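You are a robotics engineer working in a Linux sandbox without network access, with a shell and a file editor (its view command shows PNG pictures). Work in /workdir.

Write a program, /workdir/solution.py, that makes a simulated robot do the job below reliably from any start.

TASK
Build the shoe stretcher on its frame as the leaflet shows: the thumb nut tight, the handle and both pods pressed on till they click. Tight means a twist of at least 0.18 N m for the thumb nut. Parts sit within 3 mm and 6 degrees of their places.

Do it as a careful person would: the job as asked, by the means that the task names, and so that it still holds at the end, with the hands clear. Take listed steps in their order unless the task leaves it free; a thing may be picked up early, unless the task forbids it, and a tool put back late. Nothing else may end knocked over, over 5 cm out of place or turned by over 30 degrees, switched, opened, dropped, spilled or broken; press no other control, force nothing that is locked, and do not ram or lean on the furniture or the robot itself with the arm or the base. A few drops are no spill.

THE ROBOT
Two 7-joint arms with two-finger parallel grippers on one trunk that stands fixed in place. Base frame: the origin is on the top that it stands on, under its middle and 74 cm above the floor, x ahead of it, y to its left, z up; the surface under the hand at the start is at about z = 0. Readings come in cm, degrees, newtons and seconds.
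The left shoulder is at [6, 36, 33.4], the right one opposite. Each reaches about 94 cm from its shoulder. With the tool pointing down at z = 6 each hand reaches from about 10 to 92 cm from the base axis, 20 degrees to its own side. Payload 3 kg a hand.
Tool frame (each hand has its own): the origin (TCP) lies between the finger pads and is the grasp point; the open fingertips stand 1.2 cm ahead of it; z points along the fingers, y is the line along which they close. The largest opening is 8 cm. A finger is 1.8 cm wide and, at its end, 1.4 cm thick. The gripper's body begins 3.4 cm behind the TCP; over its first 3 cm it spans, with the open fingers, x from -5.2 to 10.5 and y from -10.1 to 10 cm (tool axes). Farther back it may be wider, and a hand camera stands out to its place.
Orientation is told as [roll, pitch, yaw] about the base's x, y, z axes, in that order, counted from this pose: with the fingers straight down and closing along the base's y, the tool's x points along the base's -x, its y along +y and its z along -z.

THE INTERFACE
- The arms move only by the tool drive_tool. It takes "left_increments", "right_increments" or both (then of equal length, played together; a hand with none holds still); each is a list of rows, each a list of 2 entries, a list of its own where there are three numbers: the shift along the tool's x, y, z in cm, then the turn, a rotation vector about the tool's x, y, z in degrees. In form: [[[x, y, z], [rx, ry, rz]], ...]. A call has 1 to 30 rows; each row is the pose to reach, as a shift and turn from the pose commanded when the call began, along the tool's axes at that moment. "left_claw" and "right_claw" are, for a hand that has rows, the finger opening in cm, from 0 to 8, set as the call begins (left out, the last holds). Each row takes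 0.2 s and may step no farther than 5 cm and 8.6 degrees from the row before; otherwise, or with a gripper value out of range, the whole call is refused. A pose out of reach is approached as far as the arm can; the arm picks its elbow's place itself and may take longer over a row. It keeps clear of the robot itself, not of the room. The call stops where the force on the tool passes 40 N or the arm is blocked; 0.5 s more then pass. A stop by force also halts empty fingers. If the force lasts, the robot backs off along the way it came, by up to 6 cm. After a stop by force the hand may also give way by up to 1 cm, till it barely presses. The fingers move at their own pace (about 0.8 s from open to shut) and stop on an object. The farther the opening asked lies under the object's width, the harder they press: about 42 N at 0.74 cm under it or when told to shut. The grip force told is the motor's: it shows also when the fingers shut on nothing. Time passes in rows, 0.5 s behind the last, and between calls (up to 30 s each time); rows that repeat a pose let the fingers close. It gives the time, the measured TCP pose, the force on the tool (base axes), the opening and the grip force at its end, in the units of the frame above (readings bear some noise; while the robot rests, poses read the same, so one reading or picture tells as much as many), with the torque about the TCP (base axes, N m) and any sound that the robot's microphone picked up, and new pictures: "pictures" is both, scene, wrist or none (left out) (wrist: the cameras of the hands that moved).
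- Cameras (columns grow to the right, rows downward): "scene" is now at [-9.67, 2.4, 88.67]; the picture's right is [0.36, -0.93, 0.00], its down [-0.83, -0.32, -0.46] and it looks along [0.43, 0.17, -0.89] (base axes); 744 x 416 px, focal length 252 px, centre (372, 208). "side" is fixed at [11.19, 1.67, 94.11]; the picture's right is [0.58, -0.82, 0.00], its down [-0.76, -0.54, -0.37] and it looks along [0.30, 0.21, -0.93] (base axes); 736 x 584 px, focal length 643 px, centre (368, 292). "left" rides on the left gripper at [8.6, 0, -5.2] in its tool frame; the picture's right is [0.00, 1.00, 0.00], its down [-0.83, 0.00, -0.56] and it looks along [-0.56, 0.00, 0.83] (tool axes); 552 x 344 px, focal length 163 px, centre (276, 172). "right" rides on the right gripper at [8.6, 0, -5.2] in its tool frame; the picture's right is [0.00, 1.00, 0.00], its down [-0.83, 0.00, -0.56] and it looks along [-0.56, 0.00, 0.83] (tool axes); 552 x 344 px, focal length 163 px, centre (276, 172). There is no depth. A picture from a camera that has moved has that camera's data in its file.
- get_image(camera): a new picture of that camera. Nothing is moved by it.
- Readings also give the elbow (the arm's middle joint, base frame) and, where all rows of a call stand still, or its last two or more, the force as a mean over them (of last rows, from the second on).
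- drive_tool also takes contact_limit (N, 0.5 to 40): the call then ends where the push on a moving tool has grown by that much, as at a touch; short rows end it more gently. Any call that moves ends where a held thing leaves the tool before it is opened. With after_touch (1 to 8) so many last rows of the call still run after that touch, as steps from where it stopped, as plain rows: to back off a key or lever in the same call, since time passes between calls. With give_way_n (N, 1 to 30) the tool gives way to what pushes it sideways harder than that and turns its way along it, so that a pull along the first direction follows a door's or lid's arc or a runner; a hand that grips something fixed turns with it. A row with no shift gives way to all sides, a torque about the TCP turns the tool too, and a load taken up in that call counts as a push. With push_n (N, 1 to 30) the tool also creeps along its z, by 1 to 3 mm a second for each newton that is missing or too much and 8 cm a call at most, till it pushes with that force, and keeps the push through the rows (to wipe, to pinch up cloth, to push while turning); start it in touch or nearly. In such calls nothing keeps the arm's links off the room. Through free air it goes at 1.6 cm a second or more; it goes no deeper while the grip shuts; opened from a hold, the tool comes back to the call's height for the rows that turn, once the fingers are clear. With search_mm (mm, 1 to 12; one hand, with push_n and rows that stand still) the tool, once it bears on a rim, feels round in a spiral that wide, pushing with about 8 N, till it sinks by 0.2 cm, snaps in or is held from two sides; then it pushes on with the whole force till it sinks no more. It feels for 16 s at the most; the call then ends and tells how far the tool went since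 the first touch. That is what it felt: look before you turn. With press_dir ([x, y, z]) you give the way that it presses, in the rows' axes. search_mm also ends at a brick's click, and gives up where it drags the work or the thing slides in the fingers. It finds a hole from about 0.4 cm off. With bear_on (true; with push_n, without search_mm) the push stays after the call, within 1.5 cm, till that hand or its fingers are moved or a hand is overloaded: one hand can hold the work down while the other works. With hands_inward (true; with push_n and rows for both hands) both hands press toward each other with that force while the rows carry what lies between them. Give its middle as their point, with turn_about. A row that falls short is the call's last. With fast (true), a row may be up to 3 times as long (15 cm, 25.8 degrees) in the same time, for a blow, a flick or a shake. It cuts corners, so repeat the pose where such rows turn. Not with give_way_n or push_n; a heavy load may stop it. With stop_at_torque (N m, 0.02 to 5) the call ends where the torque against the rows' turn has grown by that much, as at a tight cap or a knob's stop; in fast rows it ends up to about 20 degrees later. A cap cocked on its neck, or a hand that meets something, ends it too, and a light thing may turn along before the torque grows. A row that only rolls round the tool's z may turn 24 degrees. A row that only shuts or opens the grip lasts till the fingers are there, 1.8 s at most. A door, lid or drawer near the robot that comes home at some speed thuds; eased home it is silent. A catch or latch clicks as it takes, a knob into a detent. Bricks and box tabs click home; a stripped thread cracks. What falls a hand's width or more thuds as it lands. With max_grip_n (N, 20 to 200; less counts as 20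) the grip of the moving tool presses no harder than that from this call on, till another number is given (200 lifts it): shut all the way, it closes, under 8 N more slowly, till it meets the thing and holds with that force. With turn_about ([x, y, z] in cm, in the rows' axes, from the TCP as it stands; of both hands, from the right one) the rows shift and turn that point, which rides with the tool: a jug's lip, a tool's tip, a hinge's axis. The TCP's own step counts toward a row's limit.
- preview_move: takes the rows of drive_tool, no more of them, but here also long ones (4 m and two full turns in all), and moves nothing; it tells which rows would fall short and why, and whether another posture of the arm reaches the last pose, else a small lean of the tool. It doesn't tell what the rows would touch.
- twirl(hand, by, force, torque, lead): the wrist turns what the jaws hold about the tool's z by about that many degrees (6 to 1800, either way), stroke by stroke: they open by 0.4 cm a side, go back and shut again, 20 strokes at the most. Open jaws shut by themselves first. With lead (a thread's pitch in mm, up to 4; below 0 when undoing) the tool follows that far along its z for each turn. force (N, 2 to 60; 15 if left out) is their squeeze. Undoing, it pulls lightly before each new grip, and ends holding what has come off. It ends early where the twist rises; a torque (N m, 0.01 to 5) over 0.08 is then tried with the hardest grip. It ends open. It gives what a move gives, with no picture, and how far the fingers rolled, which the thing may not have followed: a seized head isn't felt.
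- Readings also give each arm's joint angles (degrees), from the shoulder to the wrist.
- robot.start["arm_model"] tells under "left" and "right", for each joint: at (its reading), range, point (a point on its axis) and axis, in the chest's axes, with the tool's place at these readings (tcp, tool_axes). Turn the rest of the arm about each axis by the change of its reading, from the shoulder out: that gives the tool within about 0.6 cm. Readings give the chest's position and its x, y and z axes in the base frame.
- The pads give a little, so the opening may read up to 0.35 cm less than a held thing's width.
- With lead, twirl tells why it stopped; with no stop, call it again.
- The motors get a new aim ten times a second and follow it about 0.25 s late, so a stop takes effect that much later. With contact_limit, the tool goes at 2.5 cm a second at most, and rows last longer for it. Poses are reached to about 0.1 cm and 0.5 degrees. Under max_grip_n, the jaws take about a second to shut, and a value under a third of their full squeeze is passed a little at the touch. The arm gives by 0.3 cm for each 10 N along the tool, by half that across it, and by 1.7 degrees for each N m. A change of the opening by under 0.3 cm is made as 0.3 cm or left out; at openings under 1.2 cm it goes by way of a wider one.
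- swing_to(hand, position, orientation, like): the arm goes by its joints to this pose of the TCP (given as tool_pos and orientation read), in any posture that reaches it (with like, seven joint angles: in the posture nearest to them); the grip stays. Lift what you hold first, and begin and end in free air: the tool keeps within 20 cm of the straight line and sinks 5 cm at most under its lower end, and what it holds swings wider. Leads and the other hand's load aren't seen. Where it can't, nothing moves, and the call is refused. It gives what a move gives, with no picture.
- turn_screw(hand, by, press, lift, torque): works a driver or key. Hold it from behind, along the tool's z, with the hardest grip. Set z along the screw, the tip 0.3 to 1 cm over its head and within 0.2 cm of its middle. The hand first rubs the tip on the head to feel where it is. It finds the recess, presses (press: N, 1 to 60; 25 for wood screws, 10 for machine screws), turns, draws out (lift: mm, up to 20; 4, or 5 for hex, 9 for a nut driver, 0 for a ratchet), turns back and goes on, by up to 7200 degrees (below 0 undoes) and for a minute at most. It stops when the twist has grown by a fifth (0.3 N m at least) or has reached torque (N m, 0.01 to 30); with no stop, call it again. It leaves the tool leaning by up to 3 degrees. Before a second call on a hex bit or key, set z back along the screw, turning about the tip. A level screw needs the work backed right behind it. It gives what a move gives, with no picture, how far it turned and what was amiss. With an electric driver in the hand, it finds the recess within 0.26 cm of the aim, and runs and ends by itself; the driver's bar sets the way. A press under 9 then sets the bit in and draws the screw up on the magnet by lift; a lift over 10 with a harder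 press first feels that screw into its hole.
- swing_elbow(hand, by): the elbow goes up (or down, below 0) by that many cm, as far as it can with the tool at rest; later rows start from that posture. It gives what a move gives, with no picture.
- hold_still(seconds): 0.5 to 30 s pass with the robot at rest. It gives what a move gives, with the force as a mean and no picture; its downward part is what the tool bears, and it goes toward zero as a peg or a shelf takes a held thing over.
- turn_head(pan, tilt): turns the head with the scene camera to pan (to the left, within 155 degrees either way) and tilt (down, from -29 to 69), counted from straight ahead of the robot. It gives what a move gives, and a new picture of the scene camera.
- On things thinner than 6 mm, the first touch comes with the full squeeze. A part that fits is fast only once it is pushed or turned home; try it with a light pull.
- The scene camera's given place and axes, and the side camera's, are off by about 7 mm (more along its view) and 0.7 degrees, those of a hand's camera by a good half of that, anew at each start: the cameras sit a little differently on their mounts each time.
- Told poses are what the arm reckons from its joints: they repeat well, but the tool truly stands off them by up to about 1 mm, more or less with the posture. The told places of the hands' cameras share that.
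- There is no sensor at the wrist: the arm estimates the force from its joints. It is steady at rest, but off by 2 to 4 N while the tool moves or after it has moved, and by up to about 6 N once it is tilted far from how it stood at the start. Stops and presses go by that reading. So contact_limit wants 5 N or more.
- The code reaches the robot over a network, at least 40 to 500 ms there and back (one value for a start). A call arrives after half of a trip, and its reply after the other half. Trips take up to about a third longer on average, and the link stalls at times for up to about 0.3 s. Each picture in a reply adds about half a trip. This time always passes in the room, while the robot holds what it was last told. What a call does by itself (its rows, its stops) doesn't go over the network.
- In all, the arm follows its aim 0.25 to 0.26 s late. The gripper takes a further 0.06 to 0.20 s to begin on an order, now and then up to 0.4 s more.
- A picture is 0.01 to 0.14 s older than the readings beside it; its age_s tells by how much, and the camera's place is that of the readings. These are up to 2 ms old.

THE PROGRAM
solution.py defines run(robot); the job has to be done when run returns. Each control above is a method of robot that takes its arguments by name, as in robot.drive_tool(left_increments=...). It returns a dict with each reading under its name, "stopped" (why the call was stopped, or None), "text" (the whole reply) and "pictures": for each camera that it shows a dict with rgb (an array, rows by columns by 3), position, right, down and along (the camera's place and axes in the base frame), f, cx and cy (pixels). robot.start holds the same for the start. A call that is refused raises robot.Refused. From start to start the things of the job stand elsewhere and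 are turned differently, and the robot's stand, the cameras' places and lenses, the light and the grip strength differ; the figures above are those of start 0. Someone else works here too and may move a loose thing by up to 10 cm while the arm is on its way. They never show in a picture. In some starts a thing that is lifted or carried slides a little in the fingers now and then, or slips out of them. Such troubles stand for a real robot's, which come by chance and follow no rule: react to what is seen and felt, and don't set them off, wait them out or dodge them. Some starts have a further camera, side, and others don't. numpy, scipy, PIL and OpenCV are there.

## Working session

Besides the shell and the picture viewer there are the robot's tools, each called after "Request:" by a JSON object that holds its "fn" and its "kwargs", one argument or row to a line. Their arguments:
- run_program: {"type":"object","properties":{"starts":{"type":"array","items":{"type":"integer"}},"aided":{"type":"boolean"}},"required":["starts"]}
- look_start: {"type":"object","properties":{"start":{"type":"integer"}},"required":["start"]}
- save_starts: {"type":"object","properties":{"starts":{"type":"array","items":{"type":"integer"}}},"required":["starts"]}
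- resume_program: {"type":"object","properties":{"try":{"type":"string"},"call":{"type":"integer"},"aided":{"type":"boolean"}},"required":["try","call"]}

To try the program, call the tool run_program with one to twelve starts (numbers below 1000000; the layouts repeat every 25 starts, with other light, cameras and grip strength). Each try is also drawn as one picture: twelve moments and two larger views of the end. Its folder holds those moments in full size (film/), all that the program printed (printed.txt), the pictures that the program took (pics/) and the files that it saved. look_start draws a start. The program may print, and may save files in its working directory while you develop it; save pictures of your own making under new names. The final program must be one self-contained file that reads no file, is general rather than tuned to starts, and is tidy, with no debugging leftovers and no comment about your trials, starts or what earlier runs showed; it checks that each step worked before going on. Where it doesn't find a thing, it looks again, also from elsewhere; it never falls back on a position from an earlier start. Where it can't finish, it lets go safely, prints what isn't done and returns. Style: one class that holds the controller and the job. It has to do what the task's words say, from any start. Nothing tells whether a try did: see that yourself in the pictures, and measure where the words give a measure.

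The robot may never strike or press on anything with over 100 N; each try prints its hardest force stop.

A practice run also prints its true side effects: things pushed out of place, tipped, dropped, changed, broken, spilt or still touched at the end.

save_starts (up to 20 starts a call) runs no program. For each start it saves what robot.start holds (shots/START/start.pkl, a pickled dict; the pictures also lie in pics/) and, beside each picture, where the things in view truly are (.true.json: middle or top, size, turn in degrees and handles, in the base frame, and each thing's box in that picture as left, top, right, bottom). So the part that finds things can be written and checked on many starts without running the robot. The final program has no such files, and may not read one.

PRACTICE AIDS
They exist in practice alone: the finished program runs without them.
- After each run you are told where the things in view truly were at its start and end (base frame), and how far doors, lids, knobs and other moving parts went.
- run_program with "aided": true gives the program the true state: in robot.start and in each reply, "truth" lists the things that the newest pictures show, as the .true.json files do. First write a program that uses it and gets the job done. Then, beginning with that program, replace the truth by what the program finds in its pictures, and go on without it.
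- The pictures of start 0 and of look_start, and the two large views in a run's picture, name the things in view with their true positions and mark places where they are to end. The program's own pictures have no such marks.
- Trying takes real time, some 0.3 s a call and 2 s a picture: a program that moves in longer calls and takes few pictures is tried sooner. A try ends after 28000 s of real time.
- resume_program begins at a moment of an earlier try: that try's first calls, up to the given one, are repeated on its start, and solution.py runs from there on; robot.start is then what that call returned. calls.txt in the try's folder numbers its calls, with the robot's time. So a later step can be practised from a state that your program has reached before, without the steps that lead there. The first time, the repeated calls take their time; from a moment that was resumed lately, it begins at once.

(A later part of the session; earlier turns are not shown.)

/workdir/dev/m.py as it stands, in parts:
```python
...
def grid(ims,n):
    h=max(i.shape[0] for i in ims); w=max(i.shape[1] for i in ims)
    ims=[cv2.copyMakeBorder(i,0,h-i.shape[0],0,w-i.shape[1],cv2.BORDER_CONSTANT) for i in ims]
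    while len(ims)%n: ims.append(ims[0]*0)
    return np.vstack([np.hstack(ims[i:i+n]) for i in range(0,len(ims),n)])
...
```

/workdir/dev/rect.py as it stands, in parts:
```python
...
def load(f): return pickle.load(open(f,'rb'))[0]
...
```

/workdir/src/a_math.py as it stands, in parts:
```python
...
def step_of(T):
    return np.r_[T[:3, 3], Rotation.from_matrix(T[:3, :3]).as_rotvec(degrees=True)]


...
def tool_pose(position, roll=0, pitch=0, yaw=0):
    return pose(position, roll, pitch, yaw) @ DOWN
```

Request:
{"fn": "run_program", "kwargs": {
  "starts": [101,103,106,107,109,113,114,116,117,120,123,124],
  "aided": true
}}

```text
start 101: the program ran to its end; ended at 35 s after 21 calls; force stops 0; side effects: none; picture: runs/019_start101/film.png
truly, at the start (base frame, cm): left toe half middle [46.1, 3.6, 2.2], turned -88.0 degrees; right toe half middle [23.9, 3.3, 2.2], turned -97.0 degrees; heel block middle [38.8, 43.5, 2.2], turned -154.0 degrees; cone spindle middle [27.8, 25.8, 2.6], turned 88.0 degrees; knurled wheel middle [49.8, 35.5, 3.4], turned 148.0 degrees; yoke plate middle [49.9, 29.2, 1.8], turned -89.0 degrees; thumb nut middle [46.7, 15.4, 1.1], turned 96.0 degrees; stretcher handle middle [28.2, 39.5, 2.6], turned 88.0 degrees; white bunion pod middle [29.6, 9.7, 0.8], turned -5.0 degrees; blue bunion pod middle [36.8, -6.9, 0.8], turned 134.0 degrees; leaflet middle [64.6, 17.0, 13.3], turned -90.0 degrees; green strap middle [43.5, 61.5, 0.4]; green strap end middle [33.7, 61.6, 0.6], turned -90.0 degrees; green strap end middle [53.3, 61.6, 0.6], turned -90.0 degrees; red strap middle [43.5, 67.6, 0.4]; red strap end middle [35.6, 67.6, 0.6], turned -90.0 degrees
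truly, at the end (base frame, cm): left toe half middle [46.1, 3.6, 2.2], turned -88.0 degrees; right toe half middle [23.9, 3.3, 2.2], turned -97.0 degrees; heel block middle [38.8, 43.5, 2.2], turned -154.0 degrees; cone spindle middle [27.8, 25.8, 2.6], turned 88.0 degrees; knurled wheel middle [49.8, 35.5, 3.4], turned 148.0 degrees; yoke plate middle [49.9, 29.2, 1.8], turned -89.0 degrees; thumb nut middle [46.7, 15.4, 1.1], turned 96.0 degrees; stretcher handle middle [28.2, 39.5, 2.6], turned 88.0 degrees; white bunion pod middle [29.6, 9.7, 0.8], turned -5.0 degrees; blue bunion pod middle [36.8, -6.9, 0.8], turned 134.0 degrees; spindle rest middle [27.9, 29.3, 1.2], turned -92.0 degrees; fittings board middle [50.0, 25.5, 1.0], turned -89.0 degrees; stretcher frame middle [36.5, 14.8, 4.0], turned -90.0 degrees; green strap end middle [33.7, 61.6, 0.6], turned -90.0 degrees; green strap middle [43.5, 61.5, 0.4]; red strap end middle [35.6, 67.6, 0.6], turned -90.0 degrees

start 103: the program ran to its end; ended at 32 s after 21 calls; force stops 0; side effects: none; picture: runs/019_start103/film.png
truly, at the start (base frame, cm): left toe half middle [52.3, -4.1, 2.2], turned -90.0 degrees; right toe half middle [23.6, -4.7, 2.2], turned -85.0 degrees; heel block middle [40.3, 37.7, 2.2], turned 172.0 degrees; cone spindle middle [28.0, 24.7, 2.6], turned 88.0 degrees; knurled wheel middle [47.0, 28.8, 3.4], turned 94.0 degrees; yoke plate middle [47.5, 22.5, 1.8], turned -86.0 degrees; thumb nut middle [11.3, 18.3, 0.7], turned -21.0 degrees; stretcher handle middle [28.6, 38.5, 2.6], turned 88.0 degrees; white bunion pod middle [15.5, 10.6, 0.8], turned -41.0 degrees; blue bunion pod middle [40.4, -9.7, 0.8], turned -120.0 degrees; leaflet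 middle [64.6, 12.0, 13.3], turned -90.0 degrees; fittings board middle [47.8, 18.8, 1.0], turned -86.0 degrees; green strap middle [43.5, 56.5, 0.4]; green strap end middle [33.7, 56.6, 0.6], turned -90.0 degrees; green strap end middle [53.3, 56.6, 0.6], turned -90.0 degrees; red strap middle [43.5, 62.6, 0.4]
truly, at the end (base frame, cm): left toe half middle [52.3, -4.1, 2.2], turned -90.0 degrees; right toe half middle [23.6, -4.7, 2.2], turned -85.0 degrees; heel block middle [40.3, 37.7, 2.2], turned 172.0 degrees; cone spindle middle [28.0, 24.7, 2.6], turned 88.0 degrees; knurled wheel middle [47.0, 28.8, 3.4], turned 94.0 degrees; yoke plate middle [47.5, 22.5, 1.8], turned -86.0 degrees; thumb nut middle [11.3, 18.3, 0.7], turned -21.0 degrees; stretcher handle middle [28.6, 38.5, 2.6], turned 88.0 degrees; white bunion pod middle [15.5, 10.6, 0.8], turned -41.0 degrees; blue bunion pod middle [40.4, -9.7, 0.8], turned -120.0 degrees; spindle rest middle [28.1, 28.3, 1.2], turned -92.0 degrees; fittings board middle [47.8, 18.8, 1.0], turned -86.0 degrees; stretcher frame middle [36.5, 9.8, 4.0], turned -90.0 degrees; green strap end middle [33.7, 56.6, 0.6], turned -90.0 degrees; green strap middle [43.5, 56.5, 0.4]; red strap end middle [35.6, 62.6, 0.6], turned -90.0 degrees

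start 106: the program ran to its end; ended at 32 s after 21 calls; force stops 0; side effects: none; picture: runs/019_start106/film.png
truly, at the start (base frame, cm): left toe half middle [45.6, 10.9, 2.2], turned -88.0 degrees; right toe half middle [26.7, 11.2, 2.2], turned -75.0 degrees; heel block middle [48.3, 55.7, 2.2], turned 108.0 degrees; cone spindle middle [21.9, 36.4, 2.6], turned 113.0 degrees; knurled wheel middle [44.9, 47.7, 3.4], turned 90.0 degrees; yoke plate middle [45.0, 41.4, 1.8], turned -90.0 degrees; thumb nut middle [36.3, 50.1, 0.7], turned -173.0 degrees; stretcher handle middle [16.6, 49.0, 2.6], turned 113.0 degrees; white bunion pod middle [34.7, 59.5, 0.8], turned -65.0 degrees; blue bunion pod middle [38.8, 14.4, 0.8], turned -28.0 degrees; rubber top piece middle [45.0, -3.0, 0.4], turned -80.0 degrees; wing nut middle [52.3, -5.2, 1.2], turned -90.0 degrees; pale lift middle [36.3, -3.0, 0.4], turned -95.0 degrees; fittings board middle [45.0, 37.7, 1.0], turned -90.0 degrees; leaflet middle [64.6, 32.0, 13.3], turned -90.0 degrees; stretcher frame middle [36.5, 29.8, 4.0], turned -90.0 degrees
truly, at the end (base frame, cm): left toe half middle [45.6, 10.9, 2.2], turned -88.0 degrees; right toe half middle [26.7, 11.2, 2.2], turned -75.0 degrees; heel block middle [48.3, 55.7, 2.2], turned 108.0 degrees; cone spindle middle [21.9, 36.4, 2.6], turned 113.0 degrees; knurled wheel middle [44.9, 47.7, 3.4], turned 90.0 degrees; yoke plate middle [45.0, 41.4, 1.8], turned -90.0 degrees; thumb nut middle [36.3, 50.1, 0.7], turned -173.0 degrees; stretcher handle middle [16.6, 49.0, 2.6], turned 113.0 degrees; white bunion pod middle [34.7, 59.5, 0.8], turned -65.0 degrees; blue bunion pod middle [38.8, 14.4, 0.8], turned -28.0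 degrees; fittings board middle [45.0, 37.7, 1.0], turned -90.0 degrees; spindle rest middle [20.5, 39.7, 1.2], turned -67.0 degrees; stretcher frame middle [36.5, 29.8, 4.0], turned -90.0 degrees; green strap end middle [33.7, 76.6, 0.6], turned -90.0 degrees; green strap middle [43.5, 76.5, 0.4]; red strap end middle [35.6, 82.6, 0.6], turned -90.0 degrees

start 107: the program ran to its end; ended at 29 s after 21 calls; force stops 0; side effects: none; picture: runs/019_start107/film.png
truly, at the start (base frame, cm): left toe half middle [50.4, -1.3, 2.2], turned -91.0 degrees; right toe half middle [23.3, 5.4, 2.2], turned -117.0 degrees; heel block middle [28.1, 50.8, 2.2], turned -106.0 degrees; cone spindle middle [23.5, 28.6, 2.6], turned 112.0 degrees; knurled wheel middle [45.0, 33.0, 3.4], turned 92.0 degrees; yoke plate middle [45.2, 26.6, 1.8], turned -88.0 degrees; thumb nut middle [49.3, 45.3, 0.7], turned 173.0 degrees; stretcher handle middle [18.4, 41.3, 2.6], turned 112.0 degrees; white bunion pod middle [47.1, 39.1, 0.8], turned -102.0 degrees; blue bunion pod middle [22.1, 15.6, 0.8], turned -62.0 degrees; leaflet middle [64.6, 22.0, 13.3], turned -90.0 degrees; green strap end middle [33.7, 66.6, 0.6], turned -90.0 degrees; green strap middle [43.5, 66.5, 0.4]; red strap end middle [35.6, 72.6, 0.6], turned -90.0 degrees; red strap middle [43.5, 72.6, 0.4]; green strap end middle [53.3, 66.6, 0.6], turned -90.0 degrees
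truly, at the end (base frame, cm): left toe half middle [50.4, -1.3, 2.2], turned -91.0 degrees; right toe half middle [23.3, 5.4, 2.2], turned -117.0 degrees; heel block middle [28.1, 50.8, 2.2], turned -106.0 degrees; cone spindle middle [23.5, 28.6, 2.6], turned 112.0 degrees; knurled wheel middle [45.0, 33.0, 3.4], turned 92.0 degrees; yoke plate middle [45.2, 26.6, 1.8], turned -88.0 degrees; thumb nut middle [49.3, 45.3, 0.7], turned 173.0 degrees; stretcher handle middle [18.4, 41.3, 2.6], turned 112.0 degrees; white bunion pod middle [47.1, 39.1, 0.8], turned -102.0 degrees; blue bunion pod middle [22.1, 15.6, 0.8], turned -62.0 degrees; spindle rest middle [22.2, 31.9, 1.2], turned -68.0 degrees; stretcher frame middle [36.5, 19.8, 4.0], turned -90.0 degrees; fittings board middle [45.3, 23.0, 1.0], turned -88.0 degrees; green strap end middle [33.7, 66.6, 0.6], turned -90.0 degrees; green strap middle [43.5, 66.5, 0.4]; red strap end middle [35.6, 72.6, 0.6], turned -90.0 degrees

start 109: the program ran to its end; ended at 34 s after 21 calls; force stops 0; side effects: none; picture: runs/019_start109/film.png
truly, at the start (base frame, cm): left toe half middle [44.4, -8.6, 2.2], turned -75.0 degrees; right toe half middle [25.7, -10.9, 2.2], turned -111.0 degrees; heel block middle [10.2, 10.8, 2.2], turned -41.0 degrees; cone spindle middle [26.6, 19.9, 2.6], turned 82.0 degrees; knurled wheel middle [47.4, 29.1, 3.4], turned 97.0 degrees; yoke plate middle [48.2, 22.8, 1.8], turned -83.0 degrees; thumb nut middle [47.0, 2.8, 0.7], turned 127.0 degrees; stretcher handle middle [28.5, 33.6, 2.6], turned 82.0 degrees; white bunion pod middle [13.1, 0.7, 0.8], turned -123.0 degrees; blue bunion pod middle [50.0, 35.7, 0.8], turned 9.0 degrees; leaflet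 middle [64.6, 12.0, 13.3], turned -90.0 degrees; wing nut middle [52.3, -25.1, 1.2], turned -90.0 degrees; rubber top piece middle [45.0, -23.0, 0.4], turned -80.0 degrees; fittings board middle [48.7, 19.2, 1.0], turned -83.0 degrees; stretcher frame middle [36.5, 9.8, 4.0], turned -90.0 degrees; pale lift middle [36.4, -23.0, 0.4], turned -95.0 degrees
truly, at the end (base frame, cm): left toe half middle [44.4, -8.6, 2.2], turned -75.0 degrees; right toe half middle [25.7, -10.9, 2.2], turned -111.0 degrees; heel block middle [10.2, 10.8, 2.2], turned -41.0 degrees; cone spindle middle [26.6, 19.9, 2.6], turned 82.0 degrees; knurled wheel middle [47.4, 29.1, 3.4], turned 97.0 degrees; yoke plate middle [48.2, 22.8, 1.8], turned -83.0 degrees; thumb nut middle [47.0, 2.8, 0.7], turned 127.0 degrees; stretcher handle middle [28.5, 33.6, 2.6], turned 82.0 degrees; white bunion pod middle [13.1, 0.7, 0.8], turned -123.0 degrees; blue bunion pod middle [50.0, 35.7, 0.8], turned 9.0 degrees; spindle rest middle [27.1, 23.5, 1.2], turned -98.0 degrees; fittings board middle [48.7, 19.2, 1.0], turned -83.0 degrees; stretcher frame middle [36.5, 9.8, 4.0], turned -90.0 degrees; green strap end middle [33.7, 56.6, 0.6], turned -90.0 degrees; green strap middle [43.5, 56.5, 0.4]; red strap end middle [35.6, 62.6, 0.6], turned -90.0 degrees

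start 113: the program ran to its end; ended at 32 s after 21 calls; force stops 0; side effects: none; picture: runs/019_start113/film.png
truly, at the start (base frame, cm): left toe half middle [43.1, -5.1, 2.2], turned -90.0 degrees; right toe half middle [19.9, -4.6, 2.2], turned -100.0 degrees; heel block middle [34.6, 28.9, 2.2], turned -138.0 degrees; cone spindle middle [17.4, 14.8, 2.6], turned 66.0 degrees; knurled wheel middle [43.6, 33.3, 3.4], turned 101.0 degrees; yoke plate middle [44.8, 27.1, 1.8], turned -79.0 degrees; thumb nut middle [41.5, 40.4, 0.7], turned -81.0 degrees; stretcher handle middle [23.1, 27.3, 2.6], turned 66.0 degrees; white bunion pod middle [54.4, 36.0, 0.8], turned 7.0 degrees; blue bunion pod middle [62.1, 38.3, 0.8], turned -135.0 degrees; leaflet middle [64.6, 12.0, 13.3], turned -90.0 degrees; green strap end middle [33.7, 56.6, 0.6], turned -90.0 degrees; green strap middle [43.5, 56.5, 0.4]; red strap end middle [35.6, 62.6, 0.6], turned -90.0 degrees; stretcher frame middle [36.5, 9.8, 4.0], turned -90.0 degrees; red strap middle [43.5, 62.6, 0.4]
truly, at the end (base frame, cm): left toe half middle [43.1, -5.1, 2.2], turned -90.0 degrees; right toe half middle [19.9, -4.6, 2.2], turned -100.0 degrees; heel block middle [34.6, 28.9, 2.2], turned -138.0 degrees; cone spindle middle [17.4, 14.8, 2.6], turned 66.0 degrees; knurled wheel middle [43.6, 33.3, 3.4], turned 101.0 degrees; yoke plate middle [44.8, 27.1, 1.8], turned -79.0 degrees; thumb nut middle [41.5, 40.4, 0.7], turned -81.0 degrees; stretcher handle middle [23.1, 27.3, 2.6], turned 66.0 degrees; white bunion pod middle [54.4, 36.0, 0.8], turned 7.0 degrees; blue bunion pod middle [62.1, 38.3, 0.8], turned -135.0 degrees; fittings board middle [45.5, 23.5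, 1.0], turned -79.0 degrees; spindle rest middle [18.9, 18.1, 1.2], turned -114.0 degrees; stretcher frame middle [36.5, 9.8, 4.0], turned -90.0 degrees; green strap end middle [33.7, 56.6, 0.6], turned -90.0 degrees; green strap middle [43.5, 56.5, 0.4]; red strap end middle [35.6, 62.6, 0.6], turned -90.0 degrees

start 114: the program ran to its end; ended at 30 s after 21 calls; force stops 0; side effects: none; picture: runs/019_start114/film.png
truly, at the start (base frame, cm): left toe half middle [48.3, -4.2, 2.2], turned -77.0 degrees; right toe half middle [17.5, 2.8, 2.2], turned -78.0 degrees; heel block middle [52.6, 43.9, 2.2], turned -37.0 degrees; cone spindle middle [25.4, 19.8, 2.6], turned 89.0 degrees; knurled wheel middle [49.2, 34.2, 3.4], turned 79.0 degrees; yoke plate middle [48.0, 28.0, 1.8], turned -101.0 degrees; thumb nut middle [46.3, 8.3, 0.7], turned -88.0 degrees; stretcher handle middle [25.8, 33.6, 2.6], turned 89.0 degrees; white bunion pod middle [31.8, 15.1, 0.8], turned -134.0 degrees; blue bunion pod middle [12.4, 13.9, 0.8], turned -59.0 degrees; leaflet middle [64.6, 17.0, 13.3], turned -90.0 degrees; wing nut middle [52.3, -20.1, 1.2], turned -90.0 degrees; rubber top piece middle [45.0, -18.0, 0.4], turned -80.0 degrees; stretcher frame middle [36.5, 14.8, 4.0], turned -90.0 degrees; fittings board middle [47.2, 24.4, 1.0], turned -101.0 degrees; pale lift middle [36.4, -18.0, 0.4], turned -95.0 degrees
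truly, at the end (base frame, cm): left toe half middle [48.3, -4.2, 2.2], turned -77.0 degrees; right toe half middle [17.5, 2.8, 2.2], turned -78.0 degrees; heel block middle [52.6, 43.9, 2.2], turned -37.0 degrees; cone spindle middle [25.4, 19.8, 2.6], turned 89.0 degrees; knurled wheel middle [49.2, 34.2, 3.4], turned 79.0 degrees; yoke plate middle [48.0, 28.0, 1.8], turned -101.0 degrees; thumb nut middle [46.3, 8.3, 0.7], turned -88.0 degrees; stretcher handle middle [25.8, 33.6, 2.6], turned 89.0 degrees; white bunion pod middle [31.8, 15.1, 0.8], turned -134.0 degrees; blue bunion pod middle [12.4, 13.9, 0.8], turned -59.0 degrees; spindle rest middle [25.5, 23.4, 1.2], turned -91.0 degrees; fittings board middle [47.2, 24.4, 1.0], turned -101.0 degrees; stretcher frame middle [36.5, 14.8, 4.0], turned -90.0 degrees; green strap end middle [33.7, 61.6, 0.6], turned -90.0 degrees; green strap middle [43.5, 61.5, 0.4]; red strap end middle [35.6, 67.6, 0.6], turned -90.0 degrees

start 116: the program ran to its end; ended at 36 s after 21 calls; force stops 0; side effects: none; picture: runs/019_start116/film.png
truly, at the start (base frame, cm): left toe half middle [48.8, -0.8, 2.2], turned -115.0 degrees; right toe half middle [20.4, 8.8, 2.2], turned -70.0 degrees; heel block middle [39.0, 39.9, 2.2], turned 16.0 degrees; cone spindle middle [23.0, 27.8, 2.6], turned 108.0 degrees; knurled wheel middle [48.9, 37.6, 3.4], turned 84.0 degrees; yoke plate middle [49.0, 31.2, 1.8], turned -89.0 degrees; thumb nut middle [33.5, 2.4, 0.7], turned -153.0 degrees; stretcher handle middle [18.7, 40.9, 2.6], turned 108.0 degrees; white bunion pod middle [41.5, 31.1, 0.8], turned -117.0 degrees; blue bunion pod middle [49.5, 44.8, 0.8], turned -91.0 degrees; leaflet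 middle [64.6, 22.0, 13.3], turned -90.0 degrees; fittings board middle [49.1, 27.6, 1.0], turned -89.0 degrees; stretcher frame middle [36.5, 19.8, 4.0], turned -90.0 degrees; wing nut middle [52.3, -15.1, 1.2], turned -90.0 degrees; rubber top piece middle [45.0, -13.0, 0.4], turned -80.0 degrees; green strap middle [43.5, 66.5, 0.4]
truly, at the end (base frame, cm): left toe half middle [48.8, -0.8, 2.2], turned -115.0 degrees; right toe half middle [20.4, 8.8, 2.2], turned -70.0 degrees; heel block middle [39.0, 39.9, 2.2], turned 16.0 degrees; cone spindle middle [23.0, 27.8, 2.6], turned 108.0 degrees; knurled wheel middle [48.9, 37.6, 3.4], turned 84.0 degrees; yoke plate middle [49.0, 31.2, 1.8], turned -89.0 degrees; thumb nut middle [33.5, 2.4, 0.7], turned -153.0 degrees; stretcher handle middle [18.7, 40.9, 2.6], turned 108.0 degrees; white bunion pod middle [41.5, 31.1, 0.8], turned -117.0 degrees; blue bunion pod middle [49.5, 44.8, 0.8], turned -91.0 degrees; spindle rest middle [21.8, 31.2, 1.2], turned -72.0 degrees; stretcher frame middle [36.5, 19.8, 4.0], turned -90.0 degrees; fittings board middle [49.1, 27.6, 1.0], turned -89.0 degrees; green strap end middle [33.7, 66.6, 0.6], turned -90.0 degrees; green strap middle [43.5, 66.5, 0.4]; red strap end middle [35.6, 72.6, 0.6], turned -90.0 degrees

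start 117: the program ran to its end; ended at 30 s after 21 calls; force stops 0; side effects: none; picture: runs/019_start117/film.png
truly, at the start (base frame, cm): left toe half middle [49.6, -4.7, 2.2], turned -105.0 degrees; right toe half middle [25.7, 1.6, 2.2], turned -97.0 degrees; heel block middle [39.1, 33.7, 2.2], turned 124.0 degrees; cone spindle middle [27.0, 22.1, 2.6], turned 99.0 degrees; knurled wheel middle [49.3, 27.6, 3.4], turned 93.0 degrees; yoke plate middle [49.6, 21.2, 1.8], turned -87.0 degrees; thumb nut middle [54.0, 43.0, 0.7], turned 42.0 degrees; stretcher handle middle [24.8, 35.6, 2.6], turned 99.0 degrees; white bunion pod middle [41.5, 26.9, 0.8], turned 137.0 degrees; blue bunion pod middle [31.4, 9.2, 0.8], turned 120.0 degrees; leaflet middle [64.6, 12.0, 13.3], turned -90.0 degrees; stretcher frame middle [36.5, 9.8, 4.0], turned -90.0 degrees; fittings board middle [49.8, 17.6, 1.0], turned -87.0 degrees; green strap middle [43.5, 56.5, 0.4]; green strap end middle [33.7, 56.6, 0.6], turned -90.0 degrees; green strap end middle [53.3, 56.6, 0.6], turned -90.0 degrees
truly, at the end (base frame, cm): left toe half middle [49.6, -4.7, 2.2], turned -105.0 degrees; right toe half middle [25.7, 1.6, 2.2], turned -97.0 degrees; heel block middle [39.1, 33.7, 2.2], turned 124.0 degrees; cone spindle middle [27.0, 22.1, 2.6], turned 99.0 degrees; knurled wheel middle [49.3, 27.6, 3.4], turned 93.0 degrees; yoke plate middle [49.6, 21.2, 1.8], turned -87.0 degrees; thumb nut middle [54.0, 43.0, 0.7], turned 42.0 degrees; stretcher handle middle [24.8, 35.6, 2.6], turned 99.0 degrees; white bunion pod middle [41.5, 26.9, 0.8], turned 137.0 degrees; blue bunion pod middle [31.4, 9.2, 0.8], turned 120.0 degrees; spindle rest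 middle [26.4, 25.6, 1.2], turned -81.0 degrees; stretcher frame middle [36.5, 9.8, 4.0], turned -90.0 degrees; fittings board middle [49.8, 17.6, 1.0], turned -87.0 degrees; green strap end middle [33.7, 56.6, 0.6], turned -90.0 degrees; green strap middle [43.5, 56.5, 0.4]; red strap end middle [35.6, 62.6, 0.6], turned -90.0 degrees

start 120: the program ran to its end; ended at 31 s after 21 calls; force stops 0; side effects: none; picture: runs/019_start120/film.png
truly, at the start (base frame, cm): left toe half middle [49.8, 15.0, 2.2], turned -96.0 degrees; right toe half middle [15.1, 20.7, 2.2], turned -82.0 degrees; heel block middle [37.7, 53.1, 2.2], turned 73.0 degrees; cone spindle middle [22.1, 39.4, 2.6], turned 96.0 degrees; knurled wheel middle [49.0, 48.0, 3.4], turned 92.0 degrees; yoke plate middle [49.2, 41.6, 1.8], turned -88.0 degrees; thumb nut middle [34.8, 8.5, 0.7], turned -17.0 degrees; stretcher handle middle [20.7, 53.0, 2.6], turned 96.0 degrees; white bunion pod middle [21.3, 61.0, 0.8], turned -31.0 degrees; blue bunion pod middle [49.3, 55.3, 0.8], turned -52.0 degrees; wing nut middle [52.3, -5.1, 1.2], turned -90.0 degrees; rubber top piece middle [45.0, -3.0, 0.4], turned -80.0 degrees; leaflet middle [64.6, 32.0, 13.3], turned -90.0 degrees; green strap end middle [33.7, 76.6, 0.6], turned -90.0 degrees; leaflet middle [64.6, -23.0, 13.3], turned -90.0 degrees; pale lift middle [36.3, -3.0, 0.4], turned -95.0 degrees
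truly, at the end (base frame, cm): left toe half middle [49.8, 15.0, 2.2], turned -96.0 degrees; right toe half middle [15.1, 20.7, 2.2], turned -82.0 degrees; heel block middle [37.7, 53.1, 2.2], turned 73.0 degrees; cone spindle middle [22.1, 39.4, 2.6], turned 96.0 degrees; knurled wheel middle [49.0, 48.0, 3.4], turned 92.0 degrees; yoke plate middle [49.2, 41.6, 1.8], turned -88.0 degrees; thumb nut middle [34.8, 8.5, 0.7], turned -17.0 degrees; stretcher handle middle [20.7, 53.0, 2.6], turned 96.0 degrees; white bunion pod middle [21.3, 61.0, 0.8], turned -31.0 degrees; blue bunion pod middle [49.3, 55.3, 0.8], turned -52.0 degrees; spindle rest middle [21.7, 42.9, 1.2], turned -84.0 degrees; fittings board middle [49.3, 38.0, 1.0], turned -88.0 degrees; stretcher frame middle [36.5, 29.8, 4.0], turned -90.0 degrees; green strap end middle [33.7, 76.6, 0.6], turned -90.0 degrees; green strap middle [43.5, 76.5, 0.4]; red strap end middle [35.6, 82.6, 0.6], turned -90.0 degrees

start 123: the program ran to its end; ended at 29 s after 21 calls; force stops 0; side effects: none; picture: runs/019_start123/film.png
truly, at the start (base frame, cm): left toe half middle [51.5, -0.5, 2.2], turned -88.0 degrees; right toe half middle [29.1, 0.9, 2.2], turned -84.0 degrees; heel block middle [36.2, 40.9, 2.2], turned 44.0 degrees; cone spindle middle [22.9, 20.9, 2.6], turned 104.0 degrees; knurled wheel middle [45.7, 33.7, 3.4], turned 92.0 degrees; yoke plate middle [45.9, 27.4, 1.8], turned -88.0 degrees; thumb nut middle [33.2, 49.8, 0.7], turned 44.0 degrees; stretcher handle middle [19.5, 34.2, 2.6], turned 104.0 degrees; white bunion pod middle [30.4, 30.0, 0.8], turned -79.0 degrees; blue bunion pod middle [37.5, -4.5, 0.8], turned 110.0 degrees; leaflet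 middle [64.6, 17.0, 13.3], turned -90.0 degrees; wing nut middle [52.3, -20.1, 1.2], turned -90.0 degrees; rubber top piece middle [45.0, -18.0, 0.4], turned -80.0 degrees; stretcher frame middle [36.5, 14.8, 4.0], turned -90.0 degrees; green strap end middle [33.7, 61.6, 0.6], turned -90.0 degrees; green strap middle [43.5, 61.5, 0.4]
truly, at the end (base frame, cm): left toe half middle [51.5, -0.5, 2.2], turned -88.0 degrees; right toe half middle [29.1, 0.9, 2.2], turned -84.0 degrees; heel block middle [36.2, 40.9, 2.2], turned 44.0 degrees; cone spindle middle [22.9, 20.9, 2.6], turned 104.0 degrees; knurled wheel middle [45.7, 33.7, 3.4], turned 92.0 degrees; yoke plate middle [45.9, 27.4, 1.8], turned -88.0 degrees; thumb nut middle [33.2, 49.8, 0.7], turned 44.0 degrees; stretcher handle middle [19.5, 34.2, 2.6], turned 104.0 degrees; white bunion pod middle [30.4, 30.0, 0.8], turned -79.0 degrees; blue bunion pod middle [37.5, -4.5, 0.8], turned 110.0 degrees; spindle rest middle [22.0, 24.4, 1.2], turned -76.0 degrees; fittings board middle [46.0, 23.7, 1.0], turned -88.0 degrees; stretcher frame middle [36.5, 14.8, 4.0], turned -90.0 degrees; green strap end middle [33.7, 61.6, 0.6], turned -90.0 degrees; green strap middle [43.5, 61.5, 0.4]; red strap end middle [35.6, 67.6, 0.6], turned -90.0 degrees

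start 124: the program ran to its end; ended at 38 s after 21 calls; force stops 0; side effects: none; picture: runs/019_start124/film.png
truly, at the start (base frame, cm): left toe half middle [52.3, 25.9, 2.2], turned -90.0 degrees; right toe half middle [30.2, 20.9, 2.2], turned -90.0 degrees; heel block middle [10.4, 65.6, 2.2], turned 64.0 degrees; cone spindle middle [20.9, 44.4, 2.6], turned 96.0 degrees; knurled wheel middle [47.2, 57.5, 3.4], turned 98.0 degrees; yoke plate middle [48.0, 51.2, 1.8], turned -82.0 degrees; thumb nut middle [38.0, 66.0, 0.7], turned 145.0 degrees; stretcher handle middle [19.4, 58.0, 2.6], turned 96.0 degrees; white bunion pod middle [27.4, 54.7, 0.8], turned -3.0 degrees; blue bunion pod middle [43.7, 15.9, 0.8], turned 30.0 degrees; wing nut middle [52.3, 4.9, 1.2], turned -90.0 degrees; leaflet middle [64.6, -13.0, 13.3], turned -90.0 degrees; rubber top piece middle [44.9, 7.0, 0.4], turned -80.0 degrees; pressure bar middle [52.3, -13.0, 1.6], turned -90.0 degrees; bar rest middle [49.0, -13.0, 0.6], turned -90.0 degrees; wooden caul middle [46.2, -13.0, 1.8], turned -90.0 degrees
truly, at the end (base frame, cm): left toe half middle [52.3, 25.9, 2.2], turned -90.0 degrees; right toe half middle [30.2, 20.9, 2.2], turned -90.0 degrees; heel block middle [10.4, 65.6, 2.2], turned 64.0 degrees; cone spindle middle [20.9, 44.4, 2.6], turned 96.0 degrees; knurled wheel middle [47.2, 57.5, 3.4], turned 98.0 degrees; yoke plate middle [48.0, 51.2, 1.8], turned -82.0 degrees; thumb nut middle [38.0, 66.0, 0.7], turned 145.0 degrees; stretcher handle middle [19.4, 58.0, 2.6], turned 96.0 degrees; white bunion pod middle [27.4, 54.7, 0.8], turned -3.0 degrees; blue bunion pod middle [43.7, 15.9, 0.8], turned 30.0 degrees; spindle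 rest middle [20.5, 47.9, 1.2], turned -84.0 degrees; fittings board middle [48.5, 47.6, 1.0], turned -82.0 degrees; stretcher frame middle [36.5, 39.8, 4.0], turned -90.0 degrees; green strap end middle [33.7, 86.6, 0.6], turned -90.0 degrees; green strap middle [43.5, 86.5, 0.4]; red strap end middle [35.6, 92.6, 0.6], turned -90.0 degrees
```

```bash
cd /workdir
python - <<'E'
import pickle,glob,sys,cv2,numpy as np
sys.path.insert(0,'dev'); from m import grid
ims=[]
for i,f in enumerate(sorted(glob.glob('runs/019*/survey.pkl'))):
    V,_,_=pickle.load(open(f,'rb')); ims.append(V[[2,5,8,1,3,4,6,7,9,0,2,5][i]][0]['rgb'][:,:,::-1])
cv2.imwrite('pics/v1.png',grid(ims,3))
E
```

```text
(no output)
```

View /workdir/pics/v1.png

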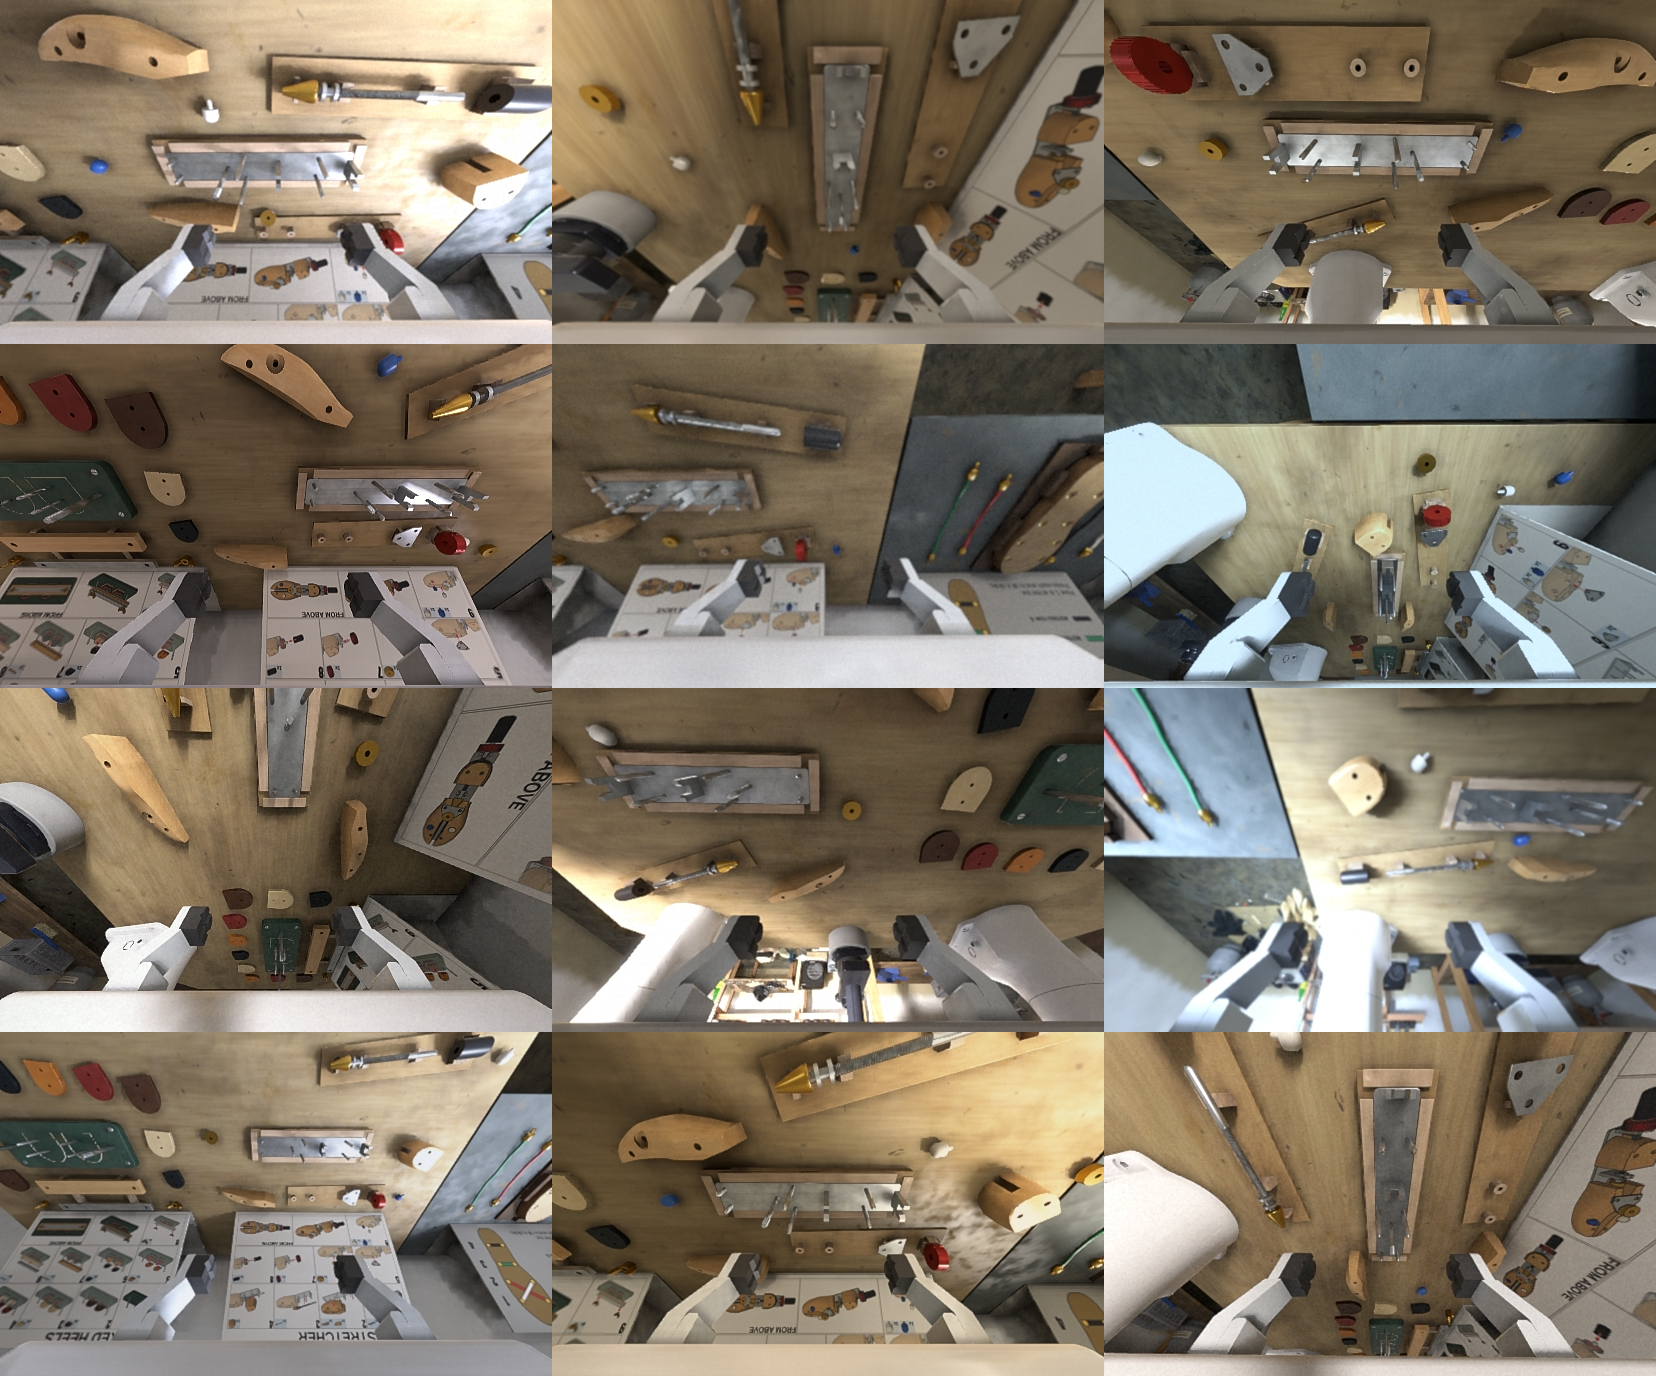

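```bash
cd /workdir; python - <<'E'
import pickle,glob,sys,numpy as np
exec(open('src/a_math.py').read())
rows=[]
for f in sorted(glob.glob('shots/*/start.pkl'),key=lambda f:int(f.split('/')[1])):
    d=pickle.load(open(f,'rb')); o=[f.split('/')[1]]
    for h in('left','right'):
        p=d['pictures'][h]; T=tool_pose(d[h+'_tool_pos'],*d[h+'_orientation']); C=np.eye(4); C[:3,:3]=np.c_[p['right'],p['down'],p['along']]; C[:3,3]=p['position']
        M=inv(T)@C; o+=[np.round(M[:3,3],1).tolist(),np.round(M[:3,2],2).tolist(),round(p['f']),p['rgb'].shape[:2]]
    print(*o[:5], o[5] if o[5]!=o[1] else '')
print(p.keys(),p['right'],p['position'])
E
```

```text
0 [8.5, -0.1, -5.2] [-0.56, 0.0, 0.83] 163 (344, 552) [8.7, 0.0, -5.4]
1 [8.6, -0.1, -5.2] [-0.56, 0.0, 0.83] 163 (344, 552) [8.7, 0.1, -5.3]
2 [8.6, 0.1, -5.2] [-0.56, -0.0, 0.83] 163 (344, 552) [8.7, -0.0, -5.3]
3 [8.6, 0.1, -5.2] [-0.56, 0.0, 0.83] 163 (344, 552) [8.8, -0.1, -5.2]
4 [8.7, -0.1, -5.2] [-0.56, 0.0, 0.83] 163 (344, 552) [8.6, 0.0, -5.4]
5 [8.7, -0.0, -5.2] [-0.56, 0.0, 0.83] 163 (344, 552) [8.6, 0.0, -5.3]
6 [8.7, -0.0, -5.2] [-0.56, -0.0, 0.83] 163 (344, 552) [8.6, 0.0, -5.4]
7 [8.6, 0.1, -5.2] [-0.56, 0.0, 0.83] 163 (344, 552) [8.7, -0.0, -5.3]
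8 [8.6, -0.1, -5.2] [-0.56, -0.0, 0.83] 163 (344, 552) [8.6, 0.1, -5.4]
9 [8.7, -0.1, -5.2] [-0.56, -0.0, 0.83] 163 (344, 552) [8.6, 0.1, -5.4]
10 [8.7, 0.1, -5.2] [-0.56, -0.0, 0.83] 163 (344, 552) [8.6, -0.1, -5.3]
11 [8.6, -0.1, -5.2] [-0.56, -0.0, 0.83] 163 (344, 552) [8.6, 0.1, -5.4]
12 [8.6, 0.1, -5.2] [-0.56, 0.0, 0.83] 163 (344, 552) [8.6, -0.1, -5.3]
13 [8.6, 0.1, -5.2] [-0.56, -0.0, 0.83] 163 (344, 552) [8.7, -0.1, -5.3]
14 [8.6, 0.1, -5.2] [-0.56, 0.0, 0.83] 163 (344, 552) [8.7, -0.1, -5.4]
15 [8.6, 0.1, -5.3] [-0.56, -0.0, 0.83] 163 (344, 552) [8.7, -0.1, -5.4]
16 [8.7, -0.1, -5.2] [-0.56, 0.0, 0.83] 163 (344, 552) [8.6, 0.0, -5.4]
17 [8.6, -0.1, -5.2] [-0.56, 0.0, 0.83] 163 (344, 552) [8.7, 0.1, -5.3]
18 [8.7, 0.0, -5.2] [-0.56, -0.0, 0.83] 163 (344, 552) [8.6, -0.0, -5.3]
19 [8.6, 0.0, -5.2] [-0.56, 0.0, 0.83] 163 (344, 552) [8.7, 0.0, -5.3]
20 [8.6, 0.1, -5.2] [-0.56, -0.0, 0.83] 163 (344, 552) [8.7, -0.1, -5.4]
21 [8.7, -0.1, -5.2] [-0.56, 0.0, 0.83] 163 (344, 552) [8.6, 0.0, -5.3]
22 [8.6, 0.1, -5.2] [-0.56, -0.0, 0.83] 163 (344, 552) [8.7, -0.0, -5.3]
23 [8.9, -0.0, -5.1] [-0.56, -0.0, 0.83] 163 (344, 552) [8.5, -0.0, -5.4]
24 [8.6, 0.1, -5.2] [-0.56, 0.0, 0.83] 163 (344, 552) [8.7, -0.1, -5.4]
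25 [8.5, -0.0, -5.2] [-0.56, 0.0, 0.83] 163 (344, 552) [8.7, 0.0, -5.4]
26 [8.7, -0.1, -5.2] [-0.56, 0.0, 0.83] 163 (344, 552) [8.6, 0.1, -5.4]
27 [8.7, 0.1, -5.2] [-0.56, 0.0, 0.83] 163 (344, 552) [8.7, -0.1, -5.4]
28 [8.7, -0.1, -5.2] [-0.56, -0.0, 0.83] 163 (344, 552) [8.6, 0.1, -5.4]
29 [8.8, -0.0, -5.3] [-0.56, -0.0, 0.83] 163 (344, 552) [8.6, 0.0, -5.4]
131 [8.8, -0.1, -5.2] [-0.56, 0.0, 0.83] 163 (344, 552) [8.6, 0.0, -5.3]
232 [8.6, 0.1, -5.2] [-0.56, -0.0, 0.83] 163 (344, 552) [8.7, -0.1, -5.4]
333 [8.6, 0.1, -5.2] [-0.56, -0.0, 0.83] 163 (344, 552) [8.6, -0.0, -5.3]
434 [8.7, -0.1, -5.2] [-0.56, -0.0, 0.83] 163 (344, 552) [8.6, 0.0, -5.3]
1035 [8.7, 0.0, -5.2] [-0.56, 0.0, 0.83] 163 (344, 552) [8.6, -0.0, -5.3]
2036 [8.6, -0.1, -5.2] [-0.56, 0.0, 0.83] 163 (344, 552) [8.7, 0.1, -5.4]
5037 [8.7, 0.1, -5.2] [-0.56, -0.0, 0.83] 163 (344, 552) [8.6, -0.1, -5.3]
10038 [8.6, 0.1, -5.2] [-0.56, 0.0, 0.83] 163 (344, 552) [8.6, -0.1, -5.3]
20039 [8.6, 0.1, -5.3] [-0.56, 0.0, 0.83] 163 (344, 552) [8.7, -0.0, -5.3]
100040 [8.8, 0.0, -5.2] [-0.56, 0.0, 0.83] 163 (344, 552) [8.5, -0.0, -5.3]
500041 [8.6, 0.1, -5.2] [-0.56, 0.0, 0.83] 163 (344, 552) [8.7, -0.1, -5.4]
900042 [8.7, 0.0, -5.2] [-0.56, -0.0, 0.83] 163 (344, 552) [8.6, -0.0, -5.3]
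900043 [8.6, 0.0, -5.2] [-0.56, 0.0, 0.83] 163 (344, 552) [8.7, -0.0, -5.3]
900044 [8.7, -0.1, -5.2] [-0.56, 0.0, 0.83] 163 (344, 552) [8.6, -0.0, -5.3]
999999 [8.5, -0.0, -5.2] [-0.56, 0.0, 0.83] 163 (344, 552) [8.7, 0.0, -5.4]
dict_keys(['position', 'right', 'down', 'along', 'f', 'cx', 'cy', 'age_s', 'rgb']) [-2.1e-03  1.0e+00 -7.0e-04] [46.48  4.71 31.95]
```

```bash
cd /workdir; python - <<'E'
import pickle,glob,sys,numpy as np
exec(open('src/a_math.py').read())
np.set_printoptions(precision=2,suppress=True,linewidth=200)
for f in sorted(glob.glob('runs/019*/survey.pkl'))[4:7:2]:
    V,_,_=pickle.load(open(f,'rb'))
    for p,d,t in V:
        h='left';T=tool_pose(d[h+'_tool_pos'],*d[h+'_orientation']); C=np.eye(4); C[:3,:3]=np.c_[p['right'],p['down'],p['along']]; C[:3,3]=p['position']
        M=inv(T)@C; print(M[:3,3],step_of(M)[3:],d[h+'_tool_pos'],d[h+'_orientation'],p['age_s'])
    print()
print(t if not isinstance(t,dict) else t.keys())
E
```

```text
[ 8.55 -0.13 -5.24] [-26.75 -26.85  87.15] [35.96, 22.06, 31.97] [0.0, 0.0, 0.1] 0.038
[ 8.54 -0.08 -5.21] [-26.73 -26.92  87.12] [33.95, -6.28, 19.07] [0.1, 0.0, 0.1] 0.048
[ 8.56 -0.12 -5.22] [-26.8  -26.85  87.12] [34.11, 11.8, 13.91] [-0.2, 0.0, -0.1] 0.04
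[ 8.56 -0.13 -5.19] [-26.8  -26.83  87.16] [34.06, 33.78, 19.05] [0.0, -0.1, -0.2] 0.021
[ 8.52  0.04 -5.19] [-26.84 -26.78  87.17] [35.01, 38.79, 19.02] [-0.2, 0.0, -89.8] 0.05
[ 8.53  0.08 -5.22] [-26.85 -26.82  87.1 ] [34.88, 12.79, 13.97] [-0.1, 0.1, -90.1] 0.03
[ 8.48  0.07 -5.2 ] [-26.86 -26.88  87.13] [35.07, -5.13, 18.97] [0.1, 0.0, -89.9] 0.042
[ 8.68  0.11 -5.19] [-26.83 -26.76  87.06] [31.98, -4.25, 19.0] [0.2, 0.1, -179.0] 0.028
[ 8.7   0.12 -5.23] [-26.73 -26.8   87.11] [36.95, 9.84, 14.05] [-0.1, 0.2, -179.0] 0.03
[ 8.71  0.12 -5.2 ] [-26.78 -26.83  87.13] [34.14, 31.81, 19.09] [-0.2, 0.0, -179.1] 0.031

[ 8.71 -0.05 -5.22] [-26.75 -26.81  87.01] [35.99, 21.96, 31.97] [0.0, 0.0, 0.0] 0.039
[ 8.7  -0.03 -5.23] [-26.72 -26.83  87.03] [34.06, -1.19, 19.04] [0.0, 0.0, 0.0] 0.023
[ 8.71 -0.05 -5.23] [-26.72 -26.87  87.01] [33.92, 16.82, 13.99] [0.0, 0.0, 0.0] 0.027
[ 8.71 -0.05 -5.23] [-26.69 -26.86  87.  ] [34.02, 38.81, 18.99] [0.0, 0.0, 0.0] 0.051
[ 8.59 -0.08 -5.22] [-26.89 -26.85  87.07] [35.09, 43.77, 19.03] [-0.2, -0.2, -89.8] 0.05
[ 8.59 -0.04 -5.22] [-26.98 -26.92  87.07] [34.81, 17.8, 13.93] [0.3, 0.2, -90.0] 0.021
[ 8.59 -0.08 -5.21] [-26.89 -26.93  87.  ] [35.01, -0.16, 18.91] [-0.1, -0.1, -90.4] 0.024
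[ 8.57  0.05 -5.23] [-26.85 -26.71  87.07] [32.04, 0.76, 19.05] [-0.3, 0.1, -178.8] 0.034
[ 8.58  0.06 -5.22] [-26.86 -26.74  87.1 ] [36.96, 14.85, 13.98] [0.4, -0.1, -178.9] 0.047
[ 8.56  0.05 -5.22] [-26.86 -26.75  87.03] [34.03, 36.72, 19.01] [0.0, -0.1, -179.1] 0.051

[{'name': 'left toe half', 'centre': [48.3, -4.2, 2.2], 'size': [14.0, 3.8, 4.4], 'yaw': -77.0, 'tilt': 0, 'foot_top_z': [0.0, 4.4]}, {'name': 'right toe half', 'centre': [17.5, 2.8, 2.2], 'size': [14.0, 3.8, 4.4], 'yaw': -78.0, 'tilt': 0, 'foot_top_z': [0.0, 4.4]}, {'name': 'heel block', 'centre': [52.6, 43.9, 2.2], 'size': [5.5, 5.8, 4.4], 'yaw': -37.0, 'tilt': 0, 'foot_top_z': [0.0, 4.4]}, {'name': 'cone spindle', 'centre': [25.4, 19.8, 2.6], 'size': [2.0, 2.0, 16.8], 'yaw': 89.0, 'tilt': 90, 'foot_top_z': [1.6, 3.7]}, {'name': 'knurled wheel', 'centre': [49.2, 34.2, 3.4], 'size': [3.8, 3.8, 1.4], 'yaw': 79.0, 'tilt': 90, 'foot_top_z': [1.5, 5.3]}, {'name': 'yoke plate', 'centre': [48.0, 28.0, 1.8], 'size': [3.9, 4.6, 0.3], 'yaw': -101.0, 'tilt': 0, 'foot_top_z': [1.6, 1.9]}, {'name': 'thumb nut', 'centre': [46.3, 8.3, 0.7], 'size': [2.6, 2.6, 1.4], 'yaw': -88.0, 'tilt': 0, 'foot_top_z': [0.0, 1.4]}, {'name': 'stretcher handle', 'centre': [25.8, 33.6, 2.6], 'size': [2.5, 2.5, 4.7], 'yaw': 89.0, 'tilt': 92, 'foot_top_z': [1.2, 3.9]}, {'name': 'white bunion pod', 'centre': [31.8, 15.1, 0.8], 'size': [1.6, 1.6, 2.3], 'yaw': -134.0, 'tilt': 90, 'foot_top_z': [0.0, 1.6]}, {'name': 'blue bunion pod', 'centre': [12.4, 13.9, 0.8], 'size': [1.6, 1.6, 2.3], 'yaw': -59.0, 'tilt': 90, 'foot_top_z': [0.0, 1.6]}, {'name': 'spindle rest', 'centre': [25.5, 23.4, 1.2], 'size': [26.0, 5.2, 2.4], 'yaw': -91.0, 'tilt': 0, 'foot_top_z': [0.0, 2.4]}, {'name': 'fittings board', 'centre': [47.2, 24.4, 1.0], 'size': [25.0, 6.0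, 2.1], 'yaw': -101.0, 'tilt': 0, 'foot_top_z': [0.0, 2.1]}, {'name': 'stretcher frame', 'centre': [36.5, 14.8, 4.0], 'size': [23.1, 4.2, 5.9], 'yaw': -90.0, 'tilt': 0, 'foot_top_z': [1.0, 6.9]}, {'name': 'green strap end', 'centre': [33.7, 61.6, 0.6], 'size': [1.2, 1.2, 2.6], 'yaw': -90.0, 'tilt': 90, 'foot_top_z': [-0.1, 1.3]}, {'name': 'green strap', 'centre': [43.5, 61.5, 0.4], 'corners': [[35.0, 61.6, 0.6], [35.0, 61.6, 0.6], [52.0, 61.6, 0.6], [52.0, 61.6, 0.6]], 'top_z': 0.6}, {'name': 'red strap end', 'centre': [35.6, 67.6, 0.6], 'size': [1.2, 1.2, 2.6], 'yaw': -90.0, 'tilt': 90, 'foot_top_z': [-0.1, 1.3]}]
```

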